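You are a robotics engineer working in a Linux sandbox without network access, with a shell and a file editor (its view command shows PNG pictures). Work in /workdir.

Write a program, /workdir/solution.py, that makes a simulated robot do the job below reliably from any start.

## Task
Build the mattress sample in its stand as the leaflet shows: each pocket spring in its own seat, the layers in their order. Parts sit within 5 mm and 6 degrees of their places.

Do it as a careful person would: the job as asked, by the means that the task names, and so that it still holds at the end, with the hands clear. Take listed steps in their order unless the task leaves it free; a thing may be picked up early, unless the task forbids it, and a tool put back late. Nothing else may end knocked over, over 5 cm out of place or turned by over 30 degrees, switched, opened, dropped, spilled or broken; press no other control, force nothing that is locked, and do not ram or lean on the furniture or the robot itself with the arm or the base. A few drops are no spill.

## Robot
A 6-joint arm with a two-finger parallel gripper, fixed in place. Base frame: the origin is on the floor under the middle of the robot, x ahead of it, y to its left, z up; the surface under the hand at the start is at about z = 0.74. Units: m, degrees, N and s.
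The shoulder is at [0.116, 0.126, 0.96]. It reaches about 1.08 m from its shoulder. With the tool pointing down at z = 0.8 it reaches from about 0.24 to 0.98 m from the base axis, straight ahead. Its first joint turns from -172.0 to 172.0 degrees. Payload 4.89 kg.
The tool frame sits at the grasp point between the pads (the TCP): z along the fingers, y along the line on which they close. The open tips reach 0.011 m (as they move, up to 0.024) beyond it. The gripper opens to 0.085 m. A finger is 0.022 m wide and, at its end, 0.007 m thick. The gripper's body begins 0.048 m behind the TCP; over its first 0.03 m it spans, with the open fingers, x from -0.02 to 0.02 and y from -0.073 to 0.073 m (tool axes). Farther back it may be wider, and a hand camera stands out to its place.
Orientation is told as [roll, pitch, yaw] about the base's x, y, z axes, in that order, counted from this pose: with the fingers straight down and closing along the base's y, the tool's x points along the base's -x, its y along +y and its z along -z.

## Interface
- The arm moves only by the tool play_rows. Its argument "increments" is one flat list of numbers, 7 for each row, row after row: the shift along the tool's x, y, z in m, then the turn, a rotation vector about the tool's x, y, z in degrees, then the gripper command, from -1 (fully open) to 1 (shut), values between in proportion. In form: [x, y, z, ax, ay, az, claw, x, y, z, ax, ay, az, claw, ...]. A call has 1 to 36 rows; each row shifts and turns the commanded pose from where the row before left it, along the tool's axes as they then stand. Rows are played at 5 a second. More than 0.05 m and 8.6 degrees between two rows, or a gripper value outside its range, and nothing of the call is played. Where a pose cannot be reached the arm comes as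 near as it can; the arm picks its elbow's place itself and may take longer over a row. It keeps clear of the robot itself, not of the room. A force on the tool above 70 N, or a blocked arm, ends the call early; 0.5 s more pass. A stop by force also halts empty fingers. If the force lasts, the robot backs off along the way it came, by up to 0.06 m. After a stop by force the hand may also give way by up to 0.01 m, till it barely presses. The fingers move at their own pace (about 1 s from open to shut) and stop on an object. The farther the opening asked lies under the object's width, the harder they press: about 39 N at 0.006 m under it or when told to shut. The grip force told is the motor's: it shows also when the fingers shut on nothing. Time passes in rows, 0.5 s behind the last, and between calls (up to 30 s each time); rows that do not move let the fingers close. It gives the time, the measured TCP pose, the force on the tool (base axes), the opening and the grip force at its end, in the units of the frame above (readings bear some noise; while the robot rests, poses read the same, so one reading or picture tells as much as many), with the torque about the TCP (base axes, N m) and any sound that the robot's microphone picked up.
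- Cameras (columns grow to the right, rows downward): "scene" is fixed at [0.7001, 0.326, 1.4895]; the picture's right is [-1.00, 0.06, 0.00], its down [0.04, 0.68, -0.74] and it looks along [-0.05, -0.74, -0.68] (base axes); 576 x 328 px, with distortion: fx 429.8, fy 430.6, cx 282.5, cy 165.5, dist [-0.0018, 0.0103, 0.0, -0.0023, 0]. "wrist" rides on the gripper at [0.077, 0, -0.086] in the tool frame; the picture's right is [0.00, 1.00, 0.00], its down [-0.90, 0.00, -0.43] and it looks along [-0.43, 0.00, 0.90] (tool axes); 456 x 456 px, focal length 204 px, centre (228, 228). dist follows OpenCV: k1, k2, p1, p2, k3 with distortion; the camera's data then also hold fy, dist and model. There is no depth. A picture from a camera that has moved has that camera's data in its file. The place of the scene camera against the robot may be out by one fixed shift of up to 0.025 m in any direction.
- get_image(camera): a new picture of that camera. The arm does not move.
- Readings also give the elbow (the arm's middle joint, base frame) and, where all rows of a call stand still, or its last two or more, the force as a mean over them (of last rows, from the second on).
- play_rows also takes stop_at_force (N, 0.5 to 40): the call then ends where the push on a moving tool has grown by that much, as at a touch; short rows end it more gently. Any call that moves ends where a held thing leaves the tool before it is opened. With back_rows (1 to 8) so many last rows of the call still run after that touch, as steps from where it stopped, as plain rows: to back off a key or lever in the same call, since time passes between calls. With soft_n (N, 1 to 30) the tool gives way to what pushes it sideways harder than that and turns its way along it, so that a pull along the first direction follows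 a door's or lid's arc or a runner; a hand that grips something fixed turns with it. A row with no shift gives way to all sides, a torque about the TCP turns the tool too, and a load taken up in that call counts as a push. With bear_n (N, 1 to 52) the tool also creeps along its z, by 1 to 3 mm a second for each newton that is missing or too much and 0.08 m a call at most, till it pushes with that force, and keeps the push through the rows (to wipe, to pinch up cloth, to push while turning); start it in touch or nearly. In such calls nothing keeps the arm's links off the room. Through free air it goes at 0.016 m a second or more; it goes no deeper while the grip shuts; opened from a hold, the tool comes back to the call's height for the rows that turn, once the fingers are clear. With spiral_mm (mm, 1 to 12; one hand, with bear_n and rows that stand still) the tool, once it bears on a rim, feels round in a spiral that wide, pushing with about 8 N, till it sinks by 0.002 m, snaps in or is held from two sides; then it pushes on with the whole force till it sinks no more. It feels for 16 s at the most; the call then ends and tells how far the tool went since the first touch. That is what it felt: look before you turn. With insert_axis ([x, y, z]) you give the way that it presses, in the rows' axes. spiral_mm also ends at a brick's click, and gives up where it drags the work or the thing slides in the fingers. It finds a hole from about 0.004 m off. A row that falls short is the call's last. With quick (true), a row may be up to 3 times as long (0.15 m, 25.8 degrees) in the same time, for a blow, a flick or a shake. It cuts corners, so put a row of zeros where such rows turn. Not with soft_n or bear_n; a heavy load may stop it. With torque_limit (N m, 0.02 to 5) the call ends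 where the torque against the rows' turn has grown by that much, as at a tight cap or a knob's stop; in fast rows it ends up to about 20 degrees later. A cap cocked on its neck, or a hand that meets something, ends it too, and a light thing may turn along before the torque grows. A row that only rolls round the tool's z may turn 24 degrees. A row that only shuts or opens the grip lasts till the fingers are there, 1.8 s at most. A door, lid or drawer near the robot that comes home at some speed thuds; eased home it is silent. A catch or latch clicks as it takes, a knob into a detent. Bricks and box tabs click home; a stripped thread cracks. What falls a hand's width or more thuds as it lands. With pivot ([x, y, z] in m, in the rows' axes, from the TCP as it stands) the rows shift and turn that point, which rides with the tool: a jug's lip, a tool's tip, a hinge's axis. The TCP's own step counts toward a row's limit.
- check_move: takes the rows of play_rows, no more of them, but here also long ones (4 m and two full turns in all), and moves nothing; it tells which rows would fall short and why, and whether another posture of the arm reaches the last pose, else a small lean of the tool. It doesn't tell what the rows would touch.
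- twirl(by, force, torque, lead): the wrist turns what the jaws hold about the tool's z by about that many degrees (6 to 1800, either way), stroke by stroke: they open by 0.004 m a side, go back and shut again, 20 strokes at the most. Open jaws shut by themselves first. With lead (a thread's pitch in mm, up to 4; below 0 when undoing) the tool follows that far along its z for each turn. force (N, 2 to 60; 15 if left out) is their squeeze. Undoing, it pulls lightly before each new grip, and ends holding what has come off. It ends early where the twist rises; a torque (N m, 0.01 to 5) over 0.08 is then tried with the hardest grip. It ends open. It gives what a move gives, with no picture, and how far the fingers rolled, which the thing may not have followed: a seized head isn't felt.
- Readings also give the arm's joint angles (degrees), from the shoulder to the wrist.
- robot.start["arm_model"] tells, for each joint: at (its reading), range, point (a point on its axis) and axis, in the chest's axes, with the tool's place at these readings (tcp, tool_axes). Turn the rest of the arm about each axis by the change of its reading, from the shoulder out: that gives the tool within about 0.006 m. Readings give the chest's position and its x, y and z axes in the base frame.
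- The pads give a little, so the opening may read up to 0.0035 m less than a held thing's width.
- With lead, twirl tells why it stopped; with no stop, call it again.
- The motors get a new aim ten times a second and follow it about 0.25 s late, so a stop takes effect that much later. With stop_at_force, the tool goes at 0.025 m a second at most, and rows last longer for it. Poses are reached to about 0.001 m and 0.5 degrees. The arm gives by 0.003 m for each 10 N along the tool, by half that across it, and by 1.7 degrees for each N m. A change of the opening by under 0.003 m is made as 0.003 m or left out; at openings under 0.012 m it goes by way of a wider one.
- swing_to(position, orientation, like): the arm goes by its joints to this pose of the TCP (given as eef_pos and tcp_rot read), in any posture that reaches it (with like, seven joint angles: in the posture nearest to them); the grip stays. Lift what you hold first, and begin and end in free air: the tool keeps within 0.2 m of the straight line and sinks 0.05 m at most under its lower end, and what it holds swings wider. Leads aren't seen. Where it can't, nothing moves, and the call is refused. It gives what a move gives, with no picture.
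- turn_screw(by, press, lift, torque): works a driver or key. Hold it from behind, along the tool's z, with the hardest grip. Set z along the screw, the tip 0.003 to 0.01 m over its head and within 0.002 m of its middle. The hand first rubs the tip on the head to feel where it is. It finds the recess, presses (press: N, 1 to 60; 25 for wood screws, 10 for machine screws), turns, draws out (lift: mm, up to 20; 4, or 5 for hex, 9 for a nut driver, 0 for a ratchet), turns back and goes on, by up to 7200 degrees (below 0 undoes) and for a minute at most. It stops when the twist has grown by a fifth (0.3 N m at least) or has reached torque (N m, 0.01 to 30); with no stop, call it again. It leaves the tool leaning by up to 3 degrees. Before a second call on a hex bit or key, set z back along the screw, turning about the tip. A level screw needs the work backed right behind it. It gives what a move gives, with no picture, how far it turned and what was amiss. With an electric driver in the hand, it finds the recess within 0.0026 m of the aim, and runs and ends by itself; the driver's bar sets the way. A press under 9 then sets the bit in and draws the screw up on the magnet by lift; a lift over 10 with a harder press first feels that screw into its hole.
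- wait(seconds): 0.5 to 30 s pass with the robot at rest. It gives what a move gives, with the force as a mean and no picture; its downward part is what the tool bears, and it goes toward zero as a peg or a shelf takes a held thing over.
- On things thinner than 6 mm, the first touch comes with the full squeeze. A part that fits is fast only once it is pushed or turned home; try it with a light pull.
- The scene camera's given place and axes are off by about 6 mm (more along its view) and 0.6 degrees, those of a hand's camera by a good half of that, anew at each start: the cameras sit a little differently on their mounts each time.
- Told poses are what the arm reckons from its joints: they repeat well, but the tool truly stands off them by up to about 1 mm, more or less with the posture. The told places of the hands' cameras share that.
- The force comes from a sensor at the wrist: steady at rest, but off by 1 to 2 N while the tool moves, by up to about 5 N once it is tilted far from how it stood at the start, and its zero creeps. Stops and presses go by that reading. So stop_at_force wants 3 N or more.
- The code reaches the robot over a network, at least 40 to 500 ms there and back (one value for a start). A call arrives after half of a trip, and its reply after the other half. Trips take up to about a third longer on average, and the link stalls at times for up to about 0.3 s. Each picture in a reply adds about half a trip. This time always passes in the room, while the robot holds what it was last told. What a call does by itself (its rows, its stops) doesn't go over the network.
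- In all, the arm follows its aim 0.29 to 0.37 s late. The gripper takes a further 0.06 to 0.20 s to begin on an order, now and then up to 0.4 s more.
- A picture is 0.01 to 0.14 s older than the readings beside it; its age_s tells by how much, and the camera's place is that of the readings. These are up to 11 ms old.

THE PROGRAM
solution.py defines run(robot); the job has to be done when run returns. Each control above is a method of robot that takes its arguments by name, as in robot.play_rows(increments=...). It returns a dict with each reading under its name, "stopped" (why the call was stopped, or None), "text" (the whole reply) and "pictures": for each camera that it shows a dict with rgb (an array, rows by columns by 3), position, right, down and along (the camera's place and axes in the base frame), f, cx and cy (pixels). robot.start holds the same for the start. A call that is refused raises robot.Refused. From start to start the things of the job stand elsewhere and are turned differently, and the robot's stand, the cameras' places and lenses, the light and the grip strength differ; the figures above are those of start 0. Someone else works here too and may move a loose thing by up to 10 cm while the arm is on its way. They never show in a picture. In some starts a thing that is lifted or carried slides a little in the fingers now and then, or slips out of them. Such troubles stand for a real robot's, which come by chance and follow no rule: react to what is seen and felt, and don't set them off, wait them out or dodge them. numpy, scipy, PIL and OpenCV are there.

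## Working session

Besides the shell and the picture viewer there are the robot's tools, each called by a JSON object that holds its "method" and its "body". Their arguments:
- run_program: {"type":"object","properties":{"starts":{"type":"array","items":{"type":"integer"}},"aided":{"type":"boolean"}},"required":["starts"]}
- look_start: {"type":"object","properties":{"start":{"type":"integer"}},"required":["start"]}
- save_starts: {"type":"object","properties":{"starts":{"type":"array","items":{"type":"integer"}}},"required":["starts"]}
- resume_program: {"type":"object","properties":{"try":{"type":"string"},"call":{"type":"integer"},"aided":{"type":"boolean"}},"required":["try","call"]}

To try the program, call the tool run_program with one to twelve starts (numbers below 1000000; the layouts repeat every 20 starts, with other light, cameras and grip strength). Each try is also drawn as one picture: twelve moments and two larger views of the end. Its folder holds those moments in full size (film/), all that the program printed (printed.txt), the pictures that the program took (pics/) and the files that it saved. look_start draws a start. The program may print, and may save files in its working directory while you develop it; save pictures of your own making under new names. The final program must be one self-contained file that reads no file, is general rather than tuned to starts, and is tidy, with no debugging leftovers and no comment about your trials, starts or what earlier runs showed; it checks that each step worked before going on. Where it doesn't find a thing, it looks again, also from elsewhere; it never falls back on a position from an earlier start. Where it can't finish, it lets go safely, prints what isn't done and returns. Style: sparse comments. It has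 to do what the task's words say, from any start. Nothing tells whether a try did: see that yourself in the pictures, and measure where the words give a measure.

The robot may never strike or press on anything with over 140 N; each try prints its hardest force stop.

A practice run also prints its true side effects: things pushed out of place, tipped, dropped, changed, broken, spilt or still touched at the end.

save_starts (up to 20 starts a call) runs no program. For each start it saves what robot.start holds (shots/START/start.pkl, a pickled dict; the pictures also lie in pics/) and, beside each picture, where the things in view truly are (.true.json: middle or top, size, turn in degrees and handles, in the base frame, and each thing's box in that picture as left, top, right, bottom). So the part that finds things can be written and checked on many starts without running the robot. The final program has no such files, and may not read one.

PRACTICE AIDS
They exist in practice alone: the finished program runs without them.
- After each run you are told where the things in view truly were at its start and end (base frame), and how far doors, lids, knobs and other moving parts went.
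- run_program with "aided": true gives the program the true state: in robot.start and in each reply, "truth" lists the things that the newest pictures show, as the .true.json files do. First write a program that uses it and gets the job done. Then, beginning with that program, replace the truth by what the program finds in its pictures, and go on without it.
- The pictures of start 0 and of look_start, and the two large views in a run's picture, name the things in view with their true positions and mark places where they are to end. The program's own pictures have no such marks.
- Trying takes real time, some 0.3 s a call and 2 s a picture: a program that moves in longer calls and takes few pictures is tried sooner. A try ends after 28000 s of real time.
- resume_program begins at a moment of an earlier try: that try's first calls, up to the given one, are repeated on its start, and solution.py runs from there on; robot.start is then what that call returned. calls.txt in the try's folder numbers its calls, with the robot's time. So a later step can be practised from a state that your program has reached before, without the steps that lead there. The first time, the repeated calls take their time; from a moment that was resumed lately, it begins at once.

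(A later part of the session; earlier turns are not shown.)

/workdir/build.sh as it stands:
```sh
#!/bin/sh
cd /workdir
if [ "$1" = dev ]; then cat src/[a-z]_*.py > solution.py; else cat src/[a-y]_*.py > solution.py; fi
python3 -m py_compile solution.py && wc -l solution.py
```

```bash
cd /workdir && cat src/e_plan.py
```

```text
# ---------------------------------------------------------------- planning

HOVER, LIFT = 0.075, 0.025
# Grips that cost more only serve to shift a part on the table.
FIRM = 2.9


def grips(shape):
    """Ways to hold a part, plainest first: a cost, and the tool's pose in the part's frame.

    The wrist camera should see a seat or an end of a held layer.
    """
    if shape.round:
        holds = ((0, 0.03, 0), (3, 0.03, 0.012), (4, 0, 0), (5, 0, 0.012))
        ways = [(cost + abs(pitch) / 15, pose((0, 0, level), pitch=pitch) @ pose((0, 0, back)))
                for (cost, level, back), pitch in product(holds, range(-90, 91, 15))]
    else:
        ways = []
        for pitch, shift in product((0, 15, -15, 30, 45, 60), (0, -0.012, -0.025, -0.04, -0.06, -0.08, 0.02, 0.04, 0.06, 0.08)):
            a = np.radians(pitch)
            height = (0.011 + tip_travel(SHUT)) * np.cos(a) + 0.011 * abs(np.sin(a)) + 0.001 - shape.height / 2
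            T = pose((shift, 0, height), pitch=pitch)
            ends = apply(inverse(T @ DOWN), np.array([[-0.128, 0, shape.height / 2], [0.128, 0, shape.height / 2]]))
            sight = np.degrees(np.arctan2(ends[:, 0] - 0.077, ends[:, 2] + 0.086))
            blind = shape is not FOAM and not ((sight < 17.5) & (sight > -57)).any()
            ways.append((abs(pitch) / 15 + 20 * abs(shift) + 600 * shift ** 2 + 3 * blind, T))
        # A layer that stands on its edge is pinched by its faces.
        ways += [(4 + 20 * abs(shift), pose(roll=90) @ pose((shift, 0, 0.025), yaw)) for shift, yaw in product((0, -0.04, 0.04), (0, 180))]
    return [(cost, T @ DOWN) for cost, T in sorted(ways, key=lambda way: way[0])]


def pinched(shape, grip):
    return not shape.round and abs(grip[1, 1]) < 0.5


def crowding(room):
    return 3 * ramp(0.008 - room, 0, 0.005)


def turn_path(start, goal, spin):
    """Orientations from start to goal, by share of the way, turning about the vertical the short or long way."""
    change = Rotation.from_matrix(goal[:3, :3] @ start[:3, :3].T)
    yaw = wrap(2 * np.degrees(np.arctan2(*change.as_quat()[2:])))
    swing = (Rotation.from_euler("z", -yaw, degrees=True) * change).as_rotvec()
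    yaw -= spin * 360 * np.sign(yaw)

    def at(share):
        turn = Rotation.from_rotvec(np.outer(share, (0, 0, np.radians(yaw)))) * Rotation.from_rotvec(np.outer(share, swing))
        return turn.as_matrix() @ start[:3, :3]
    return abs(yaw) + np.degrees(np.linalg.norm(swing)), at


class Planner:
    def __init__(self, arm, world):
        self.arm, self.world = arm, world
        self.whim = 0.0

    def obstacles(self, without=None):
        return self.world.solids(without) + [self.arm.body]

    def room(self, tool, rise, solids, opening=READY):
        """The hand's clearance on its way straight down to a pose; negative where it cannot go."""
        if tool[2, 2] > -0.45 or apply(tool, hand_points(0.05, 0.02))[:, 2].min() < TABLE:
            return -1
        tools = np.array([raised(tool, z) for z in np.linspace(0, rise, int(rise / 0.012) + 2)])
        margin, _, links = self.arm.posture(tools)
        if margin.min() < 0.7 or links[..., 2].min() < TABLE + 0.07 or clearance(links, solids, 0.07) < 0.07:
            return -1
        return clearance(apply(tools, hand_points(opening, 0.007)), solids, 0.01)

    def routes(self, start, goal, part=None, seat=None):
        """Clear paths between two tool poses, cheapest first. A part in the hand travels low."""
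        a, b = start[:3, 3], goal[:3, 3]
        solids = self.obstacles(part)
        hand = hand_points(READY, 0.02)
        laden = hand if part is None else np.r_[hand, apply(seat, part.shape.hull)]
        under = 0 if part is None else TABLE - (laden @ start[:3, :3].T)[:, 2].min()
        vias = (a + b)[:2] / 2 + grid(*[np.arange(-3, 4) * 0.09] * 2)
        detours = np.linalg.norm(vias - a[:2], axis=1) + np.linalg.norm(vias - b[:2], axis=1) - np.linalg.norm((a - b)[:2])
        vias = [(0, a[:2], 0), (0, b[:2], 1)] + [(0.08, v, share) for v in vias[detours < 0.3] for share in (1, 0.5, 0)]
        floors = [z for z in np.arange(0.82, 1.12, 0.035) if z > min(a[2], b[2])] + [0]
        options = []
        for (turn, at), floor, (cost, via, share) in product([turn_path(start, goal, spin) for spin in (0, 1)], floors, vias):
            first, second = max(floor, a[2]), max(floor, b[2])
            corners = np.array([a, [*a[:2], first], [*via, first], [*via, second], [*b[:2], second], b])
            lengths = np.linalg.norm(np.diff(corners, axis=0), axis=1)
            shares = np.array([0, 0, share, share, 1, 1])
            effort = lengths + 0.001 * turn * np.diff(shares)
            drop = 0 if part is None else (corners[1:, 2] + corners[:-1, 2]) / 2 - under
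            options.append((cost + (effort * (1 + 6 * drop)).sum(), corners, lengths, shares, turn, at))
        for _, corners, lengths, shares, turn, at in sorted(options, key=lambda option: option[0]):
            counts = np.ceil(np.maximum(lengths / 0.025, np.diff(shares) * turn / 6) - 1e-6).astype(int)
            along = np.concatenate([[0]] + [leg + np.r_[np.arange(1, n + 1), n] / n for leg, n in enumerate(counts) if n])
            path = np.tile(np.eye(4), (len(along), 1, 1))
            path[:, :3, 3] = np.stack([np.interp(along, range(6), c) for c in corners.T], 1)
            path[:, :3, :3] = at(np.interp(along, range(6), shares))
            margin, roll, links = self.arm.posture(path)
            if margin.min() < min(0, margin[0] - 0.2) or np.abs(np.diff(roll)).max(initial=0) > 90:
                continue
            level = (along >= 1) & (along <= 4) & (along > 0)
            if level.any() and clearance(apply(path[level], laden), solids, 0.018) < 0.018:
                continue
            if clearance(apply(path[along > 4], hand) if along[-1] > 4 else b, solids, 0.002) < 0.002:
                continue
            if clearance(links, solids, 0.065) >= 0.065:
                yield path

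    def viewpoints(self, spot, yaw):
        """Tool poses from which the wrist camera looks down on a spot, best first."""
        azimuth = max(np.arctan2(spot[1], spot[0]), np.radians(-65))
        inward = unit(0.55 * np.array([np.cos(azimuth), np.sin(azimuth), 0]) - [*spot[:2], 0])
        for back in np.arange(0, 0.45, 0.06):
            lean = from_twist(np.r_[0, 0, 0, 0.7 * np.arctan2(back, 0.4) * np.cross([0, 0, 1], inward)])
            tool = shifted(lean @ pose(yaw=yaw) @ DOWN, [*spot[:2], 1.135] + back * inward) @ pose((-0.077, 0, 0.086))
            if self.arm.posture(tool[None])[0][0] > 1:
                yield tool

    def variants(self, shape, T):
        """The poses that mean the same for this shape."""
        if not shape.round:
            return [T, T @ pose(yaw=180)]
        if tilt(T) < 10:
            T = T @ pose(yaw=heading(self.world.stand.pose) - heading(T))
        ends = [T] if tilt(T) < 45 else [T, T @ pose(roll=180)]
        return [end @ turn for end in ends for turn in spins(15, 360)]

    def targets(self, part, slot):
        """Poses to put a part in, with their costs: its slot or, without one, a free spot on the table."""
        shape, stand = part.shape, self.world.stand.pose
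        if slot:
            place = self.world.place(slot)[1]
            x = (inverse(stand) @ place)[0, 3]
            if not shape.round:
                return [(0, place), (0, place @ pose(yaw=180))]
            # From beyond a post the wrist camera cannot see an outer seat.
            turns = product(((0, 0), (1.5 if abs(x) > 0.05 else 0.2, 180)), ((0, 0), (0.6, -20), (0.6, 20)))
            return [(a + b, place @ pose(yaw=180 * (x < 0) + side + skew)) for (a, side), (b, skew) in turns]
        rests = [(0, y, shape.height / 2, spins(45, 360)) for y in (-0.15, -0.19, 0.15)]
        if shape.round:
            # A spring that has to stay lying goes along the stand's front, where a leaning hand can stand it up.
            rests += [(5, y, shape.width / 2, spins(180, 360, pitch=pitch)) for y in (-0.15, -0.19) for pitch in (90, -90)]
        elif abs(part.pose[2, 1]) > 0.5:
            # A pinched layer is set down aslant, and falls flat.
            low = shape.width / 2 * np.sin(np.radians(50)) + shape.height / 2 * np.cos(np.radians(50))
            rests += [(1, y, low, spins(180, 360) @ pose(roll=roll)) for y in (-0.19, -0.16, 0.16) for roll in (50, -50)]
        solids, found = self.obstacles(part), []
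        for x, (cost, y, height, turns) in product((0, -0.1, 0.1, -0.2, 0.2), rests):
            spot = stand @ pose((x, y, height))
            ease = self.arm.posture((pose(spot[:3, 3], np.degrees(np.arctan2(spot[1, 3], spot[0, 3]))) @ DOWN)[None])[0][0]
            for T in spot @ turns:
                if ease > 3 and apart(T, part.pose) > 0.06 and clearance(apply(T, shape.hull), solids) > 0.035:
                    found.append((cost + 3 * apart(T, part.pose) + ramp(12 - ease, 0, 9), T))
        return found

    def headroom(self, part, target, slot):
        """How far above its target a part moves in."""
        if not slot:
            return 0.04
        return 0.122 if part.shape.round else max(TABLE + RIM + 0.022 - target[2, 3] + part.shape.height / 2, 0.022)

    def landings(self, part, seat, slot, targets):
        """The targets that the hand can serve, holding the part so, with their costs; cheapest first."""
        solids, count = self.obstacles(part), 0
        for cost, target in sorted(targets, key=lambda t: t[0]):
            room = self.room(target @ inverse(seat), max(self.headroom(part, target, slot), 0.06), solids)
            if room > 0.003:
                yield cost + crowding(room) + self.whim * RANDOM.random(), target
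                count += 1
                if count == 6:
                    return

    def approaches(self, part, seat, slot, target, start):
        """Where the hand stops to look before it puts the part down: beside the stand, or else above the target."""
        above = raised(target @ inverse(seat), self.headroom(part, target, slot))
        beside = [shifted(above, side * self.world.stand.pose[:3, 1]) for side in (-0.13, 0.13)] if slot else []
        solids = self.obstacles(part)

        def over_things(T):
            low = raised(T @ seat, TABLE + 0.03 + part.shape.height / 2 - (T @ seat)[2, 3])
            return clearance(apply(low, part.shape.hull), solids) < 0

        stops = sorted(beside, key=lambda T: (over_things(T), apart(T, start))) + [above]
        return [T for T in stops if self.arm.posture(between(above, T, 4))[0].min() > 0.3]

    def grasp(self, part, slot):
        """The tool's pose and its grip for taking a part so that it can go to the slot, or None."""
        targets, solids = self.targets(part, slot), self.obstacles()
        best, least = None, np.inf
        for cost, grip in grips(part.shape):
            if cost >= least or (slot and cost > FIRM):
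                break
            rooms = [(T @ grip, self.room(T @ grip, HOVER, solids)) for T in self.variants(part.shape, part.pose)]
            picks = [(crowding(room) + self.whim * RANDOM.random() + turn_between(self.arm.tool, tool) / 400, tool)
                     for tool, room in rooms if room > 0.003]
            seat = inverse(grip)
            landings = list(self.landings(part, seat, slot, targets)) if picks else []
            pairs = [(cost + a + b + self.wrist_travel(tool, target @ grip) / 300, tool, target)
                     for (a, tool), (b, target) in product(picks, landings)]
            for total, tool, target in sorted(pairs, key=lambda pair: pair[0])[:2]:
                start = raised(tool, LIFT)
                stops = self.approaches(part, seat, slot, target, start) if total < least else []
                if any(self.linked(start, stop, part, seat) for stop in stops) and self.linked(self.arm.tool, raised(tool, HOVER)):
                    best, least = (tool, grip), total
        return best

    def linked(self, *journey):
        return next(self.routes(*journey), None) is not None

    def wrist_travel(self, a, b):
        return np.ptp(self.arm.posture(np.array([a, b]))[1])

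    def takeable(self, part, changes):
        """Whether a part could be taken if some parts lay as given."""
        before = {other: other.pose for other in changes}
        for other, T in changes.items():
            other.put(T)
        grasp = self.grasp(part, None)
        for other, T in before.items():
            other.put(T)
        return bool(grasp)

    def stroke(self, part, way, length, height):
        """The first and last pose of the pointed fingers for a push, or None."""
        points = apply(part.pose, part.shape.hull)
        behind = (points[np.abs(points[:, 2] - TABLE - height - 0.012) < 0.016] - part.pose[:3, 3]) @ way
        for lean, spin in product((0, 15, 30), (180, 0, 90, -90)) if len(behind) else ():
            tip = [*(part.pose[:3, 3] + (behind.min() - 0.02) * way)[:2], TABLE + height + 0.0002 * lean]
            first = pose(tip, np.degrees(np.arctan2(way[1], way[0])), -lean) @ pose((0, 0, 0.011 + tip_travel(POINTED)), spin) @ DOWN
            last = shifted(first, (length + 0.008) * way)
            if self.room(first, HOVER, self.obstacles(), POINTED) > 0.003:
                if all(self.room(T, HOVER, self.obstacles(part), POINTED) > 0.003 for T in between(first, last, 6)):
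                    if self.linked(self.arm.tool, raised(first, HOVER)):
                        return first, last
        return None

    def shove(self, part):
        """A push through a part's middle after which it can be taken, or None."""
        T, hull, solids = part.pose, part.shape.hull, self.obstacles(part)
        least = min(clearance(apply(T, hull), solids), 0) - 0.003
        ways = [unit(s * axis * [1, 1, 0]) for axis in T[:3, :3].T if abs(axis[2]) < 0.7 for s in (-1, 1)]
        for length, way in product((0.04, 0.07, 0.1, 0.13), ways):
            end = shifted(T, length * way)
            if clearance(apply(between(T, end, 4), hull), solids) > least:
                push = self.stroke(part, way, length, 0.004) or self.stroke(part, way, length, BOARD + 0.005)
                if push and self.takeable(part, {part: end}):
                    return push
        return None

    def agenda(self):
        """The parts to move next with their slots (None for a spot on the table), best first."""
        world = self.world
        seated, slots = world.progress()
        loose = [p for p in world.parts if p not in seated and p.pose is not None]
        strays = [p for p in loose if world.in_stand(p)]
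        wanted = []
        for slot in slots:
            shape, place = world.place(slot)
            wanted += [(p, slot) for p in sorted(loose, key=lambda p: apart(p.pose, place)) if p.shape is shape]
        yield from [(p, slot) for p, slot in wanted if not strays or strays == [p]]
        stuck = strays or list(dict.fromkeys(p for p, _ in wanted))
        yield from [(p, None) for p in stuck]
        for part in stuck:
            near = sorted([p for p in loose if p is not part and apart(p.pose, part.pose) < 0.25],
                          key=lambda p: clearance(apply(part.pose, part.shape.hull), p.solids, 0.2))
            if near and self.takeable(part, dict.fromkeys(near)):
                yield from [(p, None) for p in near]

    def next_move(self):
        """The part to take, its slot and the grasp; or else a part to push, no slot and the push."""
        stuck = []
        for part, slot in self.agenda():
            if not self.world.covered(part):
                grasp = self.grasp(part, slot)
                if grasp:
                    return part, slot, grasp, None
                stuck.append(part)
        for part in dict.fromkeys(stuck):
            push = self.shove(part)
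            if push:
                return part, None, None, push
        raise Trouble("no part of the next step can be taken")
```

```bash
cd /workdir && cat src/f_job.py; ./build.sh dev
```

```text
# ---------------------------------------------------------------- the job

class Job:
    ROUNDS, PATIENCE = 40, 8
    # Spots in the stand's frame to look at, each with the hand's yaw against the stand.
    NEAR = ((-0.3, 0.07, 90), (0, 0.07, 90), (0.3, 0.07, 90), (0.12, 0, 180), (-0.12, 0, 0))
    WIDE = ((-0.5, 0.15, 30), (-0.3, -0.2, 60), (0, -0.22, 90), (0.3, -0.2, 120), (0.5, 0.15, 150), (0, 0.2, 160))

    def __init__(self, robot):
        self.arm, self.world = Arm(robot), World()
        self.planner = Planner(self.arm, self.world)
        self.mount = None
        self.held = self.seat = None
        self.located, self.unsure, self.doubts = False, True, []

    # ---- moving

    def mind(self, touch_expected=False):
        """Checks the move just made for a slip or a collision."""
        arm, part = self.arm, self.held
        if part:
            part.put(arm.tool @ self.seat)
            if not arm.holds():
                self.held = None
                part.put(None)
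                raise Trouble(f"the {part.shape.name} slipped out of the fingers")
        if arm.stopped and not touch_expected:
            raise Trouble(f"the arm stopped: {arm.stopped}")

    def go(self, goal, step=0.02):
        self.arm.go(goal, step)
        self.mind()

    def feel(self, goal, force=4):
        """Moves slowly; tells how far short of the goal a touch ended the move."""
        touched = self.arm.feel(goal, force)
        self.mind(touch_expected=True)
        return apart(self.arm.tool, goal) if touched else 0.0

    def travel(self, goals):
        """Takes a clear route to the first goal that has one; tells whether there was any."""
        for goal in goals:
            for path in islice(self.planner.routes(self.arm.tool, goal, self.held, self.seat), 0, 40, 7):
                if self.arm.agrees(path):
                    self.arm.follow(path)
                    self.mind()
                    return True
        return False

    def rise(self, height):
        """Goes straight up, as far as the arm reaches."""
        for z in np.arange(height - self.arm.tool[2, 3], 0.005, -0.02):
            if self.arm.posture(between(self.arm.tool, raised(self.arm.tool, z), 8))[0].min() > -0.5:
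                return self.go(raised(self.arm.tool, z))

    # ---- looking

    def view(self):
        view = View(self.arm.picture("wrist"), self.arm.tool, self.arm.opening, self.mount)
        if self.world.stand.pose is not None:
            self.world.balance(view)
        return view

    def views_of(self, spots):
        stand = self.world.stand.pose
        return [self.view() for x, y, yaw in spots
                if self.travel(self.planner.viewpoints((stand @ pose((x, y, 0)))[:3, 3], heading(stand) + yaw))]

    def find_stand(self):
        """Takes a hint from the scene camera, and sweeps the table where that does not lead to the stand."""
        table = patch(pose(), (-0.6, 1.1), (-1.1, 1.1), (0,), 0.012)
        self.rise(1.06)
        for azimuth in (None, -45, 0, -85, 40, 80):
            if azimuth is not None:
                self.travel(self.planner.viewpoints((pose(yaw=azimuth) @ pose((0.6, 0, 0)))[:3, 3], azimuth))
            for camera in ("scene", "wrist"):
                view = self.view() if camera == "wrist" else View(self.arm.picture(camera))
                view.balance(patch(self.arm.tool, (-0.3, 0.3), (-0.3, 0.3), (0,), 0.03))
                rating, T = search(STAND, [view], table, spins(4), FLAT)
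                if rating > 0.4 and self.confirm_stand(T):
                    return
        raise Trouble("the stand was not found")

    def confirm_stand(self, hint):
        outward = hint[:3, 1] * np.sign(hint[:2, 1] @ hint[:2, 3])
        self.travel(self.planner.viewpoints(hint[:3, 3], np.degrees(np.arctan2(outward[1], outward[0]))))
        view = self.view()
        view.balance(patch(hint, (-0.4, 0.4), (-0.2, 0.2), (0,), 0.03))
        rating, T = search(STAND, [view], patch(hint, (-0.1, 0.1), (-0.1, 0.1), (0,), 0.007), spins(4), FLAT)
        if rating > POOR:
            self.world.move_stand(T)
        return rating > POOR

    def survey(self):
        """Looks at everything from several sides, and further afield for what is missing."""
        world = self.world
        if not self.located:
            self.find_stand()
        views = self.views_of(self.NEAR)
        if len(views) < 2:
            raise Trouble("the hand has no way to its viewpoints")
        if self.mount is None:
            world.prepare(views, world.stand)
            T, mount = calibrate(best_fit(STAND, slid(world.stand.pose), views, FLAT)[1], views)
            if support(STAND, T, views) > FAIR:
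                self.mount = mount
                world.move_stand(T)
        self.located = self.mount is not None and world.track_stand(views)
        if not self.located:
            raise Trouble("the stand is not where it was seen")
        world.take_stock(views)
        for part in world.lost():
            if part.pose is None and part.last_seen is not None:
                x, y = (inverse(world.stand.pose) @ part.last_seen)[:2, 3]
                views += self.views_of([(x + dx, min(y + dy, 0.2), yaw) for dx, dy, yaw in ((-0.1, 0, 20), (0, -0.1, 90), (0.1, 0, 160))])
                world.take_stock(views[-6:])
        if world.lost():
            world.take_stock(views[:5] + self.views_of(self.WIDE))
        self.unsure, self.doubts = False, []

    def look(self):
        """Checks the part in the hand and those near it in a new picture."""
        world, view = self.world, self.view()
        if self.held:
            self.measure_held(view)
        for part in world.parts:
            if part is not self.held and part.pose is not None:
                if np.linalg.norm((part.pose - view.tool)[:2, 3]) < 0.17 and world.track(part, [view]) is False:
                    self.doubts.append(part)
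        return view

    def between_fingers(self, part, guess, view, spread):
        """The rating and the pose of a part in or next to the grip."""
        self.world.prepare([view], part)
        shape, best, tries = part.shape.squeezed(self.arm.opening), (0, guess), [(pose(), spread)]
        if self.held:
            slides = [pose((0, 0, 0.007)), pose((0.006, 0, 0)), pose((-0.006, 0, 0))] + [pose(pitch=a) for a in (8, -8, 16, -16)]
            tries += [(slide, spread) for slide in slides]
            if shape.round:
                # A spring's tilt shows poorly, so it counts as unchanged while that fits.
                tries.insert(0, (pose(), (*spread[:3], 0.2, 0.2, 0.01)))
        for number, (slide, spread) in enumerate(tries):
            T = fit(shape, view.tool @ slide @ inverse(view.tool) @ guess, [view], spread, (10, 7, 4, 3, 2, 2))
            best = max(best, (support(shape, T, [view]) - 0.08 * (number > 0), T), key=lambda c: c[0])
            if best[0] > GOOD:
                break
        return best

    def measure_held(self, view):
        shape = self.held.shape
        self.world.prepare([view], self.held)
        if pinched(shape, self.seat) or exposure(shape, view.tool @ self.seat, view) < 0.2:
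            return
        spread = (0.004, 0.004, 0.005, 3, 3, 0.01) if shape.round else (0.002, 0.002, 0.005, 0.3, 3, 1)
        rating, T = self.between_fingers(self.held, view.tool @ self.seat, view, spread)
        if rating < POOR:
            raise Trouble(f"the {shape.name} is not in the fingers as it was taken")
        self.seat = inverse(view.tool) @ T
        self.held.put(T)

    # ---- handling

    def hover(self, part, tool):
        """Brings the open hand above a pose at a part, and checks the part from there."""
        self.arm.asked = READY
        if not self.travel([raised(tool, HOVER)]):
            raise Trouble(f"there is no clear way to the {part.shape.name}")
        self.look()
        if self.doubts:
            raise Trouble(f"the {self.doubts[0].shape.name} is not where it was seen")

    def push(self, part, first, last):
        self.arm.grip(POINTED)
        blocked = self.feel(first) or self.feel(last, 6)
        self.go(shifted(self.arm.tool, 0.01 * unit((first - last)[:3, 3])))
        self.rise(self.arm.tool[2, 3] + HOVER)
        self.arm.grip(READY)
        self.unsure = True
        if blocked:
            raise Trouble(f"the {part.shape.name} could not be pushed clear")

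    def pick(self, part, tool, grip):
        arm, shape = self.arm, part.shape
        self.go(raised(tool, HOVER))
        if self.feel(tool) > 0.003:
            raise Trouble(f"the hand met something on its way down to the {shape.name}")
        guess, play = self.world.resting(part)
        rating, T = self.between_fingers(part, guess, self.view(), LOOSE if play is LOOSE else (0.003, 0.003, 0.0003, 0.1, 0.1, 1))
        if rating < POOR or apart(T, guess) > 0.006:
            raise Trouble(f"the {shape.name} is not where it was seen")
        arm.grip(max(shape.height - 0.009, 0.012) if pinched(shape, grip) else SHUT)
        if not arm.holds():
            raise Trouble(f"the fingers closed on nothing instead of the {shape.name}")
        seat = aligned(shape, inverse(arm.tool) @ T, inverse(grip))
        seat[1, 3] = 0
        self.held, self.seat = part, seat
        self.go(raised(arm.tool, LIFT), 0.01)

    def carry(self, slot):
        """Takes the held part to where it can move in; gives the target, or None if there is no way."""
        part, planner = self.held, self.planner
        options = planner.landings(part, self.seat, slot, planner.targets(part, slot))
        for _, target in sorted(options, key=lambda o: o[0] + planner.wrist_travel(self.arm.tool, o[1] @ inverse(self.seat)) / 300):
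            if self.travel(planner.approaches(part, self.seat, slot, target, self.arm.tool)):
                return target
        return None

    def insert(self, slot, target):
        """Lowers the held part into its slot; tells whether it sits right there."""
        part, shape = self.held, self.held.shape

        def tool_at(height):
            places = [T for _, T in self.planner.targets(part, slot)]
            return raised(min(places, key=lambda T: turn_between(T, target)), height) @ inverse(self.seat)

        if not self.world.stand_stays(self.look()):
            raise Trouble("the stand is not where it was seen")
        headroom = self.planner.headroom(part, target, slot)
        if any(map(self.world.in_stand, self.doubts)) or slot not in self.world.progress()[1]:
            raise Trouble("a part in the stand has shifted")
        if not self.travel([tool_at(headroom)]):
            return False
        entry = 0.016 if shape.round else max(headroom - 0.014, 0.012)
        place = self.world.place(slot)[1]
        for _ in range(3):
            if clearance(apply(tool_at(0), hand_points(READY, 0.007)), self.world.stand.solids) < 0:
                break
            self.go(tool_at(headroom))
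            short = 1.0
            if not self.feel(tool_at(entry)):
                self.look()
                self.go(tool_at(entry))
                short = self.feel(tool_at(-0.004))
            if self.spring_seated(place) if shape.round else short < 0.007 or self.layer_eased(place):
                if not shape.round:
                    part.put(aligned(shape, place, part.pose))
                return True
            print(f"The {shape.name} stopped off its place; lifting it again.")
            self.go(raised(self.arm.tool, tool_at(headroom)[2, 3] - self.arm.tool[2, 3]), 0.01)
            self.look()
        return False

    def spring_seated(self, place):
        self.measure_held(self.view())
        off, turn = misfit(self.held.shape, self.held.pose, place)
        return off < 0.003 and turn < 3

    def layer_eased(self, place):
        """Frees a layer whose end rides high on a post and presses it level; tells whether it is down."""
        for _ in range(5):
            self.measure_held(self.view())
            error = inverse(place) @ aligned(self.held.shape, self.held.pose, place)
            slope, height = error[2, 0], error[2, 3]
            if abs(slope) < 0.04 and height < 0.006:
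                return True
            away = -0.0012 * np.sign(slope) * (abs(slope) > 0.025)
            self.go(shifted(self.arm.tool, place[:3, :3] @ (away, 0, 0.002)))
            self.feel(raised(self.arm.tool, -max(height, 0) - 0.007), 8)
        return False

    def set_aside(self):
        """Puts the held part on a free spot of the table, or else down where it is."""
        part = self.held
        target = self.carry(None)
        if target is None:
            lowest = apply(part.pose, part.shape.hull)[:, 2].min()
            self.feel(raised(self.arm.tool, TABLE - lowest))
        else:
            try:
                self.measure_held(self.view())
            except Trouble as trouble:
                print(f"Putting it down as it is: {trouble}.")
            self.go(raised(target, 0.03) @ inverse(self.seat))
            self.feel(raised(target, -0.001) @ inverse(self.seat))
        self.release()

    def release(self):
        self.held = self.seat = None
        self.arm.let_go()
        self.rise(self.arm.tool[2, 3] + HOVER)

    def transfer(self, part, slot, tool, grip):
        self.pick(part, tool, grip)
        target = self.carry(slot) if slot else None
        if target is not None and self.insert(slot, target):
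            self.release()
        else:
            self.unsure = bool(slot)
            self.set_aside()
        self.look()

    def advance(self):
        """Makes the next move, following a part that lies a little differently than planned."""
        for _ in range(4):
            part, slot, grasp, push = self.planner.next_move()
            seen = part.pose
            self.hover(part, (grasp or push)[0])
            if push and apart(part.pose, seen) < 0.005:
                return self.push(part, *push)
            if grasp:
                planned, grip = grasp
                tool = aligned(part.shape, part.pose, planned @ inverse(grip)) @ grip
                if apart(tool, planned) < 0.01 and turn_between(tool, planned) < 6:
                    if self.planner.room(tool, HOVER, self.planner.obstacles()) > 0.0015:
                        return self.transfer(part, slot, tool, grip)
        raise Trouble("the next part does not stay where it was seen")

    def back_off(self):
        """Leaves the hand empty and clear of the things."""
        if self.held:
            self.rise(self.arm.tool[2, 3] + LIFT)
            self.set_aside()
        elif self.arm.asked != READY:
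            self.arm.grip(READY)
        self.rise(max(self.arm.tool[2, 3], TABLE + RIM + 0.04))

    def done(self):
        return not self.world.progress()[1]

    def build(self):
        troubles = 0
        for _ in range(self.ROUNDS):
            try:
                if troubles:
                    self.back_off()
                if self.unsure or self.doubts:
                    self.survey()
                if self.done():
                    return
                self.planner.whim = 0.5 * troubles
                self.advance()
                troubles = 0
            except Trouble as trouble:
                print(f"Taking stock again: {trouble}.")
                self.unsure, troubles = True, troubles + 1
                if troubles == self.PATIENCE:
                    return

    def finish(self):
        try:
            self.back_off()
            self.rise(1.06)
        except Trouble as trouble:
            print(f"While leaving: {trouble}.")
        seated = [] if self.world.stand.pose is None else self.world.progress()[0]
        missing = [part.shape.name for part in self.world.parts if part not in seated]
        print("Not in place: " + ", ".join(missing) + "." if missing else "The sample is built.")


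def run(robot):
    job = Job(robot)
    job.build()
    job.finish()
1644 solution.py
```

{"method": "run_program", "body": {"starts": [30,31,32,33,34,35,36,37,38,39], "aided": true}}

```text
start 30: the program ran to its end; ended at 497 s after 232 calls; force stops 0; side effects: none; picture: runs/025_start30/film.png
truly, at the start (base frame, m): base foam middle [0.833, -0.05, 0.752], turned 124.0 degrees; pocket spring middle [0.578, -0.556, 0.79], turned -162.0 degrees; pocket spring middle [0.716, -0.334, 0.79], turned 82.0 degrees; pocket spring middle [0.614, -0.441, 0.79], turned -53.0 degrees; pocket spring middle [0.306, -0.689, 0.79], turned -171.0 degrees; felt pad middle [0.381, -0.588, 0.748], turned -41.0 degrees; latex layer middle [0.678, -0.183, 0.752], turned -45.0 degrees; quilted top middle [0.457, -0.545, 0.753], turned -45.0 degrees; sample stand middle [0.545, -0.332, 0.831], turned -135.0 degrees
truly, at the end (base frame, m): base foam middle [0.545, -0.333, 0.774], turned 45.0 degrees; pocket spring middle [0.602, -0.277, 0.83], turned -132.0 degrees; pocket spring middle [0.526, -0.352, 0.83], turned 82.0 degrees; pocket spring middle [0.564, -0.314, 0.83], turned -54.0 degrees; pocket spring middle [0.488, -0.39, 0.83], turned -141.0 degrees; felt pad middle [0.544, -0.332, 0.888], turned 45.0 degrees; latex layer middle [0.544, -0.332, 0.908], turned 45.0 degrees; quilted top middle [0.545, -0.332, 0.933], turned 45.0 degrees; sample stand middle [0.545, -0.332, 0.831], turned -135.0 degrees; leaflet middle [0.803, -0.606, 0.873], turned -138.0 degrees
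Taking stock again: the hand met something on its way down to the base foam.
The sample is built.

start 31: the program ran to its end; ended at 424 s after 197 calls; force stops 0; side effects: none; picture: runs/025_start31/film.png
truly, at the start (base frame, m): base foam middle [0.525, 0.39, 0.752], turned -1.0 degrees; pocket spring middle [0.793, -0.069, 0.79], turned -166.0 degrees; pocket spring middle [0.74, 0.176, 0.79], turned -52.0 degrees; pocket spring middle [0.789, 0.054, 0.79], turned -4.0 degrees; pocket spring middle [0.704, -0.086, 0.79], turned -130.0 degrees; felt pad middle [0.578, -0.346, 0.748], turned 151.0 degrees; latex layer middle [0.65, 0.274, 0.752], turned 5.0 degrees; quilted top middle [0.665, -0.192, 0.753], turned -11.0 degrees; sample stand middle [0.57, 0.05, 0.831], turned -90.0 degrees; leaflet middle [0.962, -0.02, 0.873], turned -85.0 degrees
truly, at the end (base frame, m): base foam middle [0.571, 0.05, 0.774], turned -90.0 degrees; pocket spring middle [0.572, 0.077, 0.83], turned -51.0 degrees; pocket spring middle [0.572, 0.132, 0.83], turned -101.0 degrees; felt pad middle [0.571, 0.05, 0.888], turned -90.0 degrees; latex layer middle [0.571, 0.051, 0.908], turned -90.0 degrees; quilted top middle [0.572, 0.049, 0.933], turned 90.0 degrees; sample stand middle [0.57, 0.05, 0.831], turned -90.0 degrees
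The sample is built.

start 32: the program ran to its end; ended at 372 s after 194 calls; force stops 0; side effects: none; picture: runs/025_start32/film.png
truly, at the start (base frame, m): base foam middle [0.857, -0.225, 0.752], turned 178.0 degrees; pocket spring middle [0.561, -0.634, 0.79], turned -168.0 degrees; pocket spring middle [0.629, -0.46, 0.79], turned -146.0 degrees; pocket spring middle [0.493, -0.704, 0.79], turned -32.0 degrees; pocket spring middle [0.54, -0.5, 0.79], turned 169.0 degrees; felt pad middle [0.317, -0.724, 0.748], turned -27.0 degrees; latex layer middle [0.72, -0.345, 0.752], turned -48.0 degrees; quilted top middle [0.337, -0.578, 0.753], turned 137.0 degrees; sample stand middle [0.474, -0.403, 0.831], turned -135.0 degrees
truly, at the end (base frame, m): base foam middle [0.474, -0.403, 0.774], turned -135.0 degrees; pocket spring middle [0.416, -0.459, 0.83], turned 177.0 degrees; pocket spring middle [0.493, -0.383, 0.83], turned -147.0 degrees; pocket spring middle [0.455, -0.422, 0.83], turned -32.0 degrees; pocket spring middle [0.532, -0.345, 0.83], turned -176.0 degrees; felt pad middle [0.474, -0.403, 0.888], turned 45.0 degrees; latex layer middle [0.475, -0.403, 0.908], turned -135.0 degrees; quilted top middle [0.474, -0.403, 0.933], turned -135.0 degrees; sample stand middle [0.474, -0.403, 0.831], turned -135.0 degrees
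The sample is built.

start 33: the program ran to its end; ended at 402 s after 195 calls; force stops 0; side effects: none; picture: runs/025_start33/film.png
truly, at the start (base frame, m): base foam middle [0.667, 0.431, 0.752], turned -162.0 degrees; pocket spring middle [0.806, 0.14, 0.79], turned -68.0 degrees; pocket spring middle [0.721, 0.12, 0.79], turned -31.0 degrees; pocket spring middle [0.694, -0.013, 0.79], turned 168.0 degrees; pocket spring middle [0.78, -0.077, 0.79], turned -26.0 degrees; felt pad middle [0.628, -0.386, 0.748], turned 138.0 degrees; latex layer middle [0.636, 0.257, 0.752], turned 4.0 degrees; quilted top middle [0.561, -0.18, 0.753], turned 7.0 degrees; sample stand middle [0.57, 0.05, 0.831], turned -90.0 degrees; leaflet middle [0.97, 0.061, 0.873], turned -88.0 degrees
truly, at the end (base frame, m): base foam middle [0.571, 0.05, 0.774], turned 90.0 degrees; pocket spring middle [0.571, 0.132, 0.83], turned -83.0 degrees; pocket spring middle [0.571, 0.023, 0.83], turned -31.0 degrees; pocket spring middle [0.572, 0.078, 0.83], turned 168.0 degrees; pocket spring middle [0.571, -0.031, 0.83], turned -26.0 degrees; felt pad middle [0.57, 0.05, 0.888], turned 90.0 degrees; latex layer middle [0.57, 0.051, 0.908], turned -90.0 degrees; quilted top middle [0.571, 0.05, 0.933], turned 90.0 degrees; sample stand middle [0.57, 0.05, 0.831], turned -90.0 degrees
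The sample is built.

start 34: the program ran to its end; ended at 1315 s after 758 calls; force stops 0; side effects: none; picture: runs/025_start34/film.png
truly, at the start (base frame, m): base foam middle [0.439, -0.615, 0.752], turned -82.0 degrees; pocket spring middle [0.2, -0.712, 0.79], turned 165.0 degrees; pocket spring middle [0.099, -0.764, 0.79], turned 162.0 degrees; pocket spring middle [0.215, -0.796, 0.79], turned 16.0 degrees; pocket spring middle [0.013, -0.732, 0.79], turned 107.0 degrees; felt pad middle [-0.318, -0.692, 0.748], turned -175.0 degrees; latex layer middle [0.31, -0.631, 0.752], turned -91.0 degrees; quilted top middle [-0.118, -0.542, 0.753], turned -87.0 degrees; leaflet middle [0.069, -0.957, 0.873], turned 177.0 degrees; sample stand middle [0.1, -0.57, 0.831], turned 180.0 degrees
truly, at the end (base frame, m): base foam middle [0.101, -0.571, 0.774], turned 180.0 degrees; pocket spring middle [0.182, -0.571, 0.83], turned -165.0 degrees; pocket spring middle [0.129, -0.571, 0.83], turned 163.0 degrees; pocket spring middle [0.074, -0.57, 0.83], turned 1.0 degrees; pocket spring middle [0.019, -0.57, 0.83], turned 106.0 degrees; felt pad middle [0.099, -0.57, 0.888], turned -180.0 degrees; latex layer middle [0.1, -0.57, 0.908], turned -180.0 degrees; quilted top middle [-0.118, -0.542, 0.753], turned -87.0 degrees; sample stand middle [0.1, -0.57, 0.831], turned 180.0 degrees
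Taking stock again: no part of the next step can be taken.
Taking stock again: no part of the next step can be taken.
Taking stock again: no part of the next step can be taken.
Taking stock again: no part of the next step can be taken.
Taking stock again: no part of the next step can be taken.
Taking stock again: no part of the next step can be taken.
Taking stock again: no part of the next step can be taken.
Taking stock again: no part of the next step can be taken.
Not in place: quilted top.

start 35: the program ran to its end; ended at 438 s after 225 calls; force stops 0; side effects: none; picture: runs/025_start35/film.png
truly, at the start (base frame, m): base foam middle [0.548, -0.737, 0.752], turned 99.0 degrees; pocket spring middle [0.174, -0.775, 0.79], turned 155.0 degrees; pocket spring middle [0.266, -0.705, 0.79], turned -136.0 degrees; pocket spring middle [0.019, -0.817, 0.79], turned 112.0 degrees; pocket spring middle [0.019, -0.699, 0.79], turned 100.0 degrees; felt pad middle [-0.273, -0.584, 0.748], turned -96.0 degrees; latex layer middle [0.373, -0.639, 0.752], turned -84.0 degrees; quilted top middle [-0.103, -0.6, 0.753], turned -76.0 degrees
truly, at the end (base frame, m): base foam middle [0.15, -0.571, 0.774], turned 0.0 degrees; pocket spring middle [0.232, -0.572, 0.83], turned 156.0 degrees; pocket spring middle [0.178, -0.572, 0.83], turned -135.0 degrees; pocket spring middle [0.124, -0.572, 0.83], turned 111.0 degrees; pocket spring middle [0.069, -0.57, 0.83], turned 101.0 degrees; felt pad middle [0.15, -0.571, 0.888], turned 0.0 degrees; latex layer middle [0.149, -0.57, 0.908], turned 0.0 degrees; quilted top middle [0.15, -0.571, 0.933], turned 0.0 degrees; sample stand middle [0.15, -0.57, 0.831], turned -180.0 degrees
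Taking stock again: the latex layer slipped out of the fingers.
The sample is built.

start 36: the program ran to its end; ended at 382 s after 197 calls; force stops 0; side effects: none; picture: runs/025_start36/film.png
truly, at the start (base frame, m): base foam middle [0.635, 0.545, 0.752], turned -154.0 degrees; pocket spring middle [0.759, 0.251, 0.79], turned -161.0 degrees; pocket spring middle [0.679, 0.271, 0.79], turned 70.0 degrees; pocket spring middle [0.765, 0.141, 0.79], turned 20.0 degrees; pocket spring middle [0.736, 0.022, 0.79], turned 86.0 degrees; felt pad middle [0.623, -0.218, 0.748], turned 163.0 degrees; latex layer middle [0.593, 0.381, 0.752], turned 171.0 degrees; quilted top middle [0.544, -0.055, 0.753], turned 1.0 degrees; sample stand middle [0.57, 0.15, 0.831], turned -90.0 degrees
truly, at the end (base frame, m): base foam middle [0.571, 0.151, 0.774], turned 90.0 degrees; pocket spring middle [0.571, 0.233, 0.83], turned 169.0 degrees; pocket spring middle [0.57, 0.178, 0.83], turned 40.0 degrees; pocket spring middle [0.57, 0.124, 0.83], turned 20.0 degrees; pocket spring middle [0.571, 0.069, 0.83], turned 102.0 degrees; felt pad middle [0.571, 0.149, 0.888], turned -90.0 degrees; latex layer middle [0.57, 0.15, 0.908], turned 90.0 degrees; quilted top middle [0.57, 0.149, 0.933], turned 90.0 degrees; sample stand middle [0.57, 0.15, 0.831], turned -90.0 degrees; leaflet middle [0.955, 0.162, 0.873], turned -87.0 degrees
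The sample is built.

start 37: the program ran to its end; ended at 521 s after 248 calls; force stops 0; side effects: none; picture: runs/025_start37/film.png
truly, at the start (base frame, m): base foam middle [0.63, 0.409, 0.752], turned 157.0 degrees; pocket spring middle [0.693, -0.03, 0.79], turned -109.0 degrees; pocket spring middle [0.753, 0.129, 0.79], turned 66.0 degrees; pocket spring middle [0.739, -0.111, 0.79], turned -168.0 degrees; pocket spring middle [0.803, 0.013, 0.79], turned 150.0 degrees; felt pad middle [0.593, -0.358, 0.748], turned 27.0 degrees; latex layer middle [0.64, 0.217, 0.752], turned 0.0 degrees; quilted top middle [0.613, -0.225, 0.753], turned -2.0 degrees; sample stand middle [0.57, 0.0, 0.831], turned -90.0 degrees
truly, at the end (base frame, m): base foam middle [0.571, -0.001, 0.774], turned 90.0 degrees; pocket spring middle [0.572, 0.08, 0.83], turned -94.0 degrees; pocket spring middle [0.571, 0.026, 0.83], turned 66.0 degrees; pocket spring middle [0.571, -0.028, 0.83], turned -165.0 degrees; pocket spring middle [0.571, -0.082, 0.83], turned 135.0 degrees; felt pad middle [0.571, 0.001, 0.888], turned 90.0 degrees; latex layer middle [0.57, 0.0, 0.908], turned -90.0 degrees; quilted top middle [0.569, 0.0, 0.933], turned 90.0 degrees; sample stand middle [0.57, 0.0, 0.831], turned -90.0 degrees
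Taking stock again: the base foam slipped out of the fingers.
Taking stock again: the felt pad slipped out of the fingers.
The sample is built.

start 38: the program ran to its end; ended at 548 s after 277 calls; force stops 0; side effects: none; picture: runs/025_start38/film.png
truly, at the start (base frame, m): base foam middle [0.765, -0.201, 0.752], turned 133.0 degrees; pocket spring middle [0.616, -0.426, 0.79], turned -44.0 degrees; pocket spring middle [0.721, -0.44, 0.79], turned 59.0 degrees; pocket spring middle [0.514, -0.526, 0.79], turned -49.0 degrees; pocket spring middle [0.566, -0.595, 0.79], turned 83.0 degrees; felt pad middle [0.495, -0.669, 0.748], turned 134.0 degrees; latex layer middle [0.714, -0.271, 0.752], turned -43.0 degrees; quilted top middle [0.251, -0.641, 0.753], turned -35.0 degrees; sample stand middle [0.509, -0.368, 0.831], turned -135.0 degrees
truly, at the end (base frame, m): base foam middle [0.51, -0.367, 0.774], turned 45.0 degrees; pocket spring middle [0.568, -0.309, 0.83], turned -30.0 degrees; pocket spring middle [0.491, -0.385, 0.83], turned 60.0 degrees; pocket spring middle [0.529, -0.347, 0.83], turned -79.0 degrees; pocket spring middle [0.452, -0.425, 0.83], turned 84.0 degrees; felt pad middle [0.51, -0.367, 0.888], turned -135.0 degrees; latex layer middle [0.509, -0.368, 0.908], turned -135.0 degrees; quilted top middle [0.509, -0.367, 0.933], turned 45.0 degrees; sample stand middle [0.509, -0.368, 0.831], turned -135.0 degrees; leaflet middle [0.817, -0.605, 0.873], turned -131.0 degrees
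Taking stock again: the base foam slipped out of the fingers.
Taking stock again: the felt pad slipped out of the fingers.
Taking stock again: the latex layer slipped out of the fingers.
The sample is built.

start 39: the program ran to its end; ended at 511 s after 248 calls; force stops 0; side effects: none; picture: runs/025_start39/film.png
truly, at the start (base frame, m): base foam middle [0.818, -0.233, 0.752], turned -52.0 degrees; pocket spring middle [0.571, -0.564, 0.79], turned -38.0 degrees; pocket spring middle [0.713, -0.502, 0.79], turned 34.0 degrees; pocket spring middle [0.691, -0.585, 0.79], turned -132.0 degrees; pocket spring middle [0.624, -0.633, 0.79], turned 166.0 degrees; felt pad middle [0.345, -0.728, 0.748], turned -52.0 degrees; latex layer middle [0.701, -0.304, 0.752], turned -55.0 degrees; quilted top middle [0.373, -0.61, 0.753], turned -39.0 degrees
truly, at the end (base frame, m): base foam middle [0.51, -0.438, 0.774], turned -135.0 degrees; pocket spring middle [0.568, -0.38, 0.83], turned 7.0 degrees; pocket spring middle [0.53, -0.418, 0.83], turned 34.0 degrees; pocket spring middle [0.49, -0.457, 0.83], turned -102.0 degrees; pocket spring middle [0.452, -0.495, 0.83], turned 165.0 degrees; felt pad middle [0.51, -0.439, 0.888], turned 45.0 degrees; latex layer middle [0.509, -0.438, 0.908], turned -135.0 degrees; quilted top middle [0.509, -0.438, 0.933], turned 45.0 degrees; sample stand middle [0.509, -0.438, 0.831], turned -135.0 degrees
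Taking stock again: the blue spring slipped out of the fingers.
Taking stock again: the latex layer slipped out of the fingers.
The sample is built.
```

```bash
cd /workdir && python3 -m dev.score '025_*'; cat dev/d.sh; grep -n -E "SURVEY|^    |MOVE|PRINT|check" runs/025_start34/debug.txt | head -70
```

```text
025_start30 1.0 2.3 1.1 0.9 0.8 1.0 1.0 0.0 stand moved 0.0
025_start31 1.0 2.2 2.0 3.0 2.2 1.0 1.4 2.2 stand moved 0.0
025_start32 0.0 1.0 0.9 0.1 1.5 0.0 1.0 0.0 stand moved 0.0
025_start33 1.0 1.4 2.2 1.0 1.0 0.0 1.0 1.0 stand moved 0.0
025_start34 1.4 1.4 2.2 1.0 0.0 1.0 0.0 284.1 stand moved 0.0
025_start35 1.0 2.2 2.2 2.2 0.0 1.0 1.0 1.0 stand moved 0.0
025_start36 1.4 2.2 1.0 1.0 1.0 1.4 0.0 1.0 stand moved 0.0
025_start37 1.4 2.2 1.4 1.4 1.4 1.4 0.0 1.0 stand moved 0.0
025_start38 1.4 2.4 2.1 2.4 0.4 1.4 0.0 1.0 stand moved 0.0
025_start39 1.0 1.9 2.1 0.1 0.4 1.4 0.0 0.0 stand moved 0.0
#!/bin/sh
# compact debug view: d.sh run [from-pattern]
grep -v -e "^   go" -e "views_of" -e "^    [a-z]" runs/$1/debug.txt | sed -e 's/ cam \[.*//' -e 's/the force on the tool changed.*tool got/F/' -e "s/', '/</" | cut -c1-190
17:SURVEY mount [0.6, 5.4, 3.0] stand [99.7, -570.2] leaflet [25.2, 290.5, -0.6] yaw -3.4 tilt 0.1 
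18:    base foam [-339.3, 44.6, 11.5] yaw -81.8 tilt 0.1 err [0.0, 0.0, 0.8] tilt 0 
19:    white spring [-99.8, 142.2, 49.6] yaw 14.1 tilt 0.0 err [0.6, 0.5, 0.8] tilt 0 
20:    blue spring [1.4, 193.5, 49.3] yaw 106.9 tilt 0.0 err [0.8, -0.2, 0.5] tilt 0 
21:    blue spring [-115.4, 225.4, 49.5] yaw -171.3 tilt 0.1 err [0.0, -0.3, 0.7] tilt 0 
22:    white spring [87.8, 162.6, 48.8] yaw 167.8 tilt 0.1 err [1.2, 0.8, -0.1] tilt 0 
23:    felt pad [418.0, 121.1, 6.8] yaw -175.7 tilt 0.0 err [0.3, -0.8, -0.1] tilt 0 
24:    latex layer [-210.5, 60.2, 12.0] yaw -91.5 tilt 0.1 err [-0.2, -0.5, 1.3] tilt 0 
25:    quilted top [218.1, -27.8, 13.5] yaw -87.6 tilt 175.8 err [0.4, 0.4, 1.7] tilt 0
26:MOVE base foam (0, 0) tool in part [0.0, -0.0, 12.9] lean 0 
53:MOVE white spring (1, 0) tool in part [0.0, 0.0, 30.0] lean 0 
85:MOVE white spring (1, 0) tool in part [0.0, 0.0, 30.0] lean 0 
112:MOVE white spring (1, 0) tool in part [0.0, 0.0, 30.0] lean 0 
141:MOVE white spring (1, 0) tool in part [-0.0, 0.0, 30.0] lean 0 
170:MOVE white spring (1, 0) tool in part [0.0, -0.0, 30.0] lean 0 
197:MOVE white spring (1, 0) tool in part [0.0, 0.0, 30.0] lean 0 
226:MOVE white spring (1, 0) tool in part [0.0, 0.0, 30.0] lean 0 
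253:MOVE white spring (1, 0) tool in part [0.0, 0.0, 30.0] lean 0 
282:MOVE white spring (1, 0) tool in part [0.0, -0.0, 30.0] lean 0 
311:MOVE white spring (1, 0) tool in part [0.0, 0.0, 30.0] lean 0 
340:MOVE white spring (1, 0) tool in part [0.0, -0.0, 30.0] lean 0 
367:MOVE white spring (1, 0) tool in part [-0.0, -0.0, 30.0] lean 0 
394:MOVE white spring (1, 0) tool in part [0.0, 0.0, 30.0] lean 0 
421:MOVE white spring (1, 0) tool in part [-0.0, -0.0, 30.0] lean 0 
449:MOVE white spring (1, 0) tool in part [0.0, 0.0, 30.0] lean 0 
476:MOVE white spring (1, 0) tool in part [-0.0, -0.0, 30.0] lean 0 
505:MOVE white spring (1, 0) tool in part [0.0, 0.0, 30.0] lean 0 
534:MOVE white spring (1, 0) tool in part [0.0, 0.0, 30.0] lean 0 
561:MOVE white spring (1, 0) tool in part [-0.0, -0.0, 30.0] lean 0 
588:MOVE white spring (1, 0) tool in part [-0.0, 0.0, 30.0] lean 0 
618:MOVE blue spring (1, 1) tool in part [0.0, 0.0, 30.0] lean 0 
650:MOVE blue spring (1, 2) tool in part [0.0, 0.0, 30.0] lean 0 
679:MOVE white spring (1, 3) tool in part [0.0, 0.0, 30.0] lean 15 
709:MOVE blue spring (1, 2) tool in part [0.0, 0.0, 30.0] lean 0 
745:MOVE white spring None tool in part [0.0, 0.0, 30.0] lean 1 
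766:MOVE white spring (1, 0) tool in part [-0.0, 0.0, 30.0] lean 0 
799:MOVE felt pad (2, 0) tool in part [0.0, -0.0, 19.0] lean 15 
826:MOVE latex layer (3, 0) tool in part [-25.0, 0.0, 12.9] lean 0 
850:PRINT Taking stock again: no part of the next step can be taken.
857:SURVEY mount [0.6, 5.4, 3.0] stand [99.7, -569.6] leaflet [25.2, 291.1, -0.7] yaw -3.4 tilt 0.1 
858:    base foam [-0.4, 0.3, 34.1] yaw 179.8 tilt 0.0 err [0.9, -1.0, 1.4] tilt 0 
859:    white spring [-83.5, -0.4, 88.9] yaw -80.4 tilt 0.0 err [-1.3, -1.7, 0.2] tilt 0 
860:    blue spring [-29.3, 0.1, 88.8] yaw -103.0 tilt 0.0 err [-0.0, -1.2, 0.2] tilt 0 
861:    blue spring [25.7, -1.0, 88.9] yaw -79.2 tilt 0.0 err [-0.0, -1.3, 0.2] tilt 0 
862:    white spring [81.8, 0.3, 90.9] yaw -122.5 tilt 0.4 err [1.1, -0.0, 2.3] tilt 0 
863:    felt pad [1.0, -0.5, 147.9] yaw 179.7 tilt 0.0 err [0.3, -0.8, 1.2] tilt 0 
864:    latex layer [0.3, -0.2, 168.0] yaw 180.0 tilt 0.0 err [0.6, -0.4, 1.3] tilt 0 
865:    quilted top [218.7, -27.4, 12.5] yaw -87.5 tilt 176.4 err [1.0, 0.1, 0.8] tilt 0
866:PRINT Taking stock again: no part of the next step can be taken.
873:SURVEY mount [0.6, 5.4, 3.0] stand [99.7, -569.8] leaflet [25.2, 290.9, -0.8] yaw -3.4 tilt 0.1 
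874:    base foam [-0.4, 0.3, 34.1] yaw 179.8 tilt 0.0 err [1.0, -0.9, 1.6] tilt 0 
875:    white spring [-83.5, -0.4, 88.9] yaw -80.4 tilt 0.0 err [-1.2, -1.5, 0.4] tilt 0 
876:    blue spring [-29.3, 0.1, 88.8] yaw -103.0 tilt 0.0 err [0.0, -1.0, 0.3] tilt 0 
877:    blue spring [25.7, -1.0, 88.9] yaw -79.2 tilt 0.0 err [0.0, -1.1, 0.4] tilt 0 
878:    white spring [81.8, 0.3, 90.9] yaw -122.5 tilt 0.4 err [1.1, 0.2, 2.4] tilt 0 
879:    felt pad [1.0, -0.5, 147.9] yaw 179.7 tilt 0.0 err [0.3, -0.6, 1.4] tilt 0 
880:    latex layer [0.3, -0.1, 167.8] yaw -180.0 tilt 0.0 err [0.6, -0.2, 1.3] tilt 0 
881:    quilted top [218.5, -27.7, 12.4] yaw -87.4 tilt 176.0 err [0.9, -0.0, 0.9] tilt 0
882:PRINT Taking stock again: no part of the next step can be taken.
889:SURVEY mount [0.6, 5.4, 3.0] stand [99.8, -569.9] leaflet [25.3, 290.8, -0.9] yaw -3.4 tilt 0.1 
890:    base foam [-0.4, 0.3, 34.1] yaw 179.8 tilt 0.0 err [0.8, -0.8, 1.7] tilt 0 
891:    white spring [-83.5, -0.4, 88.9] yaw -80.4 tilt 0.0 err [-1.3, -1.4, 0.5] tilt 0 
892:    blue spring [-29.3, 0.1, 88.8] yaw -103.0 tilt 0.0 err [-0.1, -0.9, 0.4] tilt 0 
893:    blue spring [25.7, -1.0, 88.9] yaw -79.2 tilt 0.0 err [-0.1, -1.0, 0.5] tilt 0 
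894:    white spring [81.8, 0.3, 90.9] yaw -122.5 tilt 0.4 err [1.0, 0.3, 2.5] tilt 0 
895:    felt pad [1.0, -0.5, 147.9] yaw 179.7 tilt 0.0 err [0.2, -0.5, 1.5] tilt 0 
896:    latex layer [0.3, -0.3, 167.8] yaw -180.0 tilt 0.0 err [0.5, -0.2, 1.4] tilt 0 
897:    quilted top [218.8, -27.6, 12.4] yaw -87.4 tilt 175.7 err [1.0, 0.2, 1.1] tilt 0
898:PRINT Taking stock again: no part of the next step can be taken.
905:SURVEY mount [0.6, 5.4, 3.0] stand [99.9, -569.7] leaflet [25.4, 291.0, -0.9] yaw -3.4 tilt 0.1 
```

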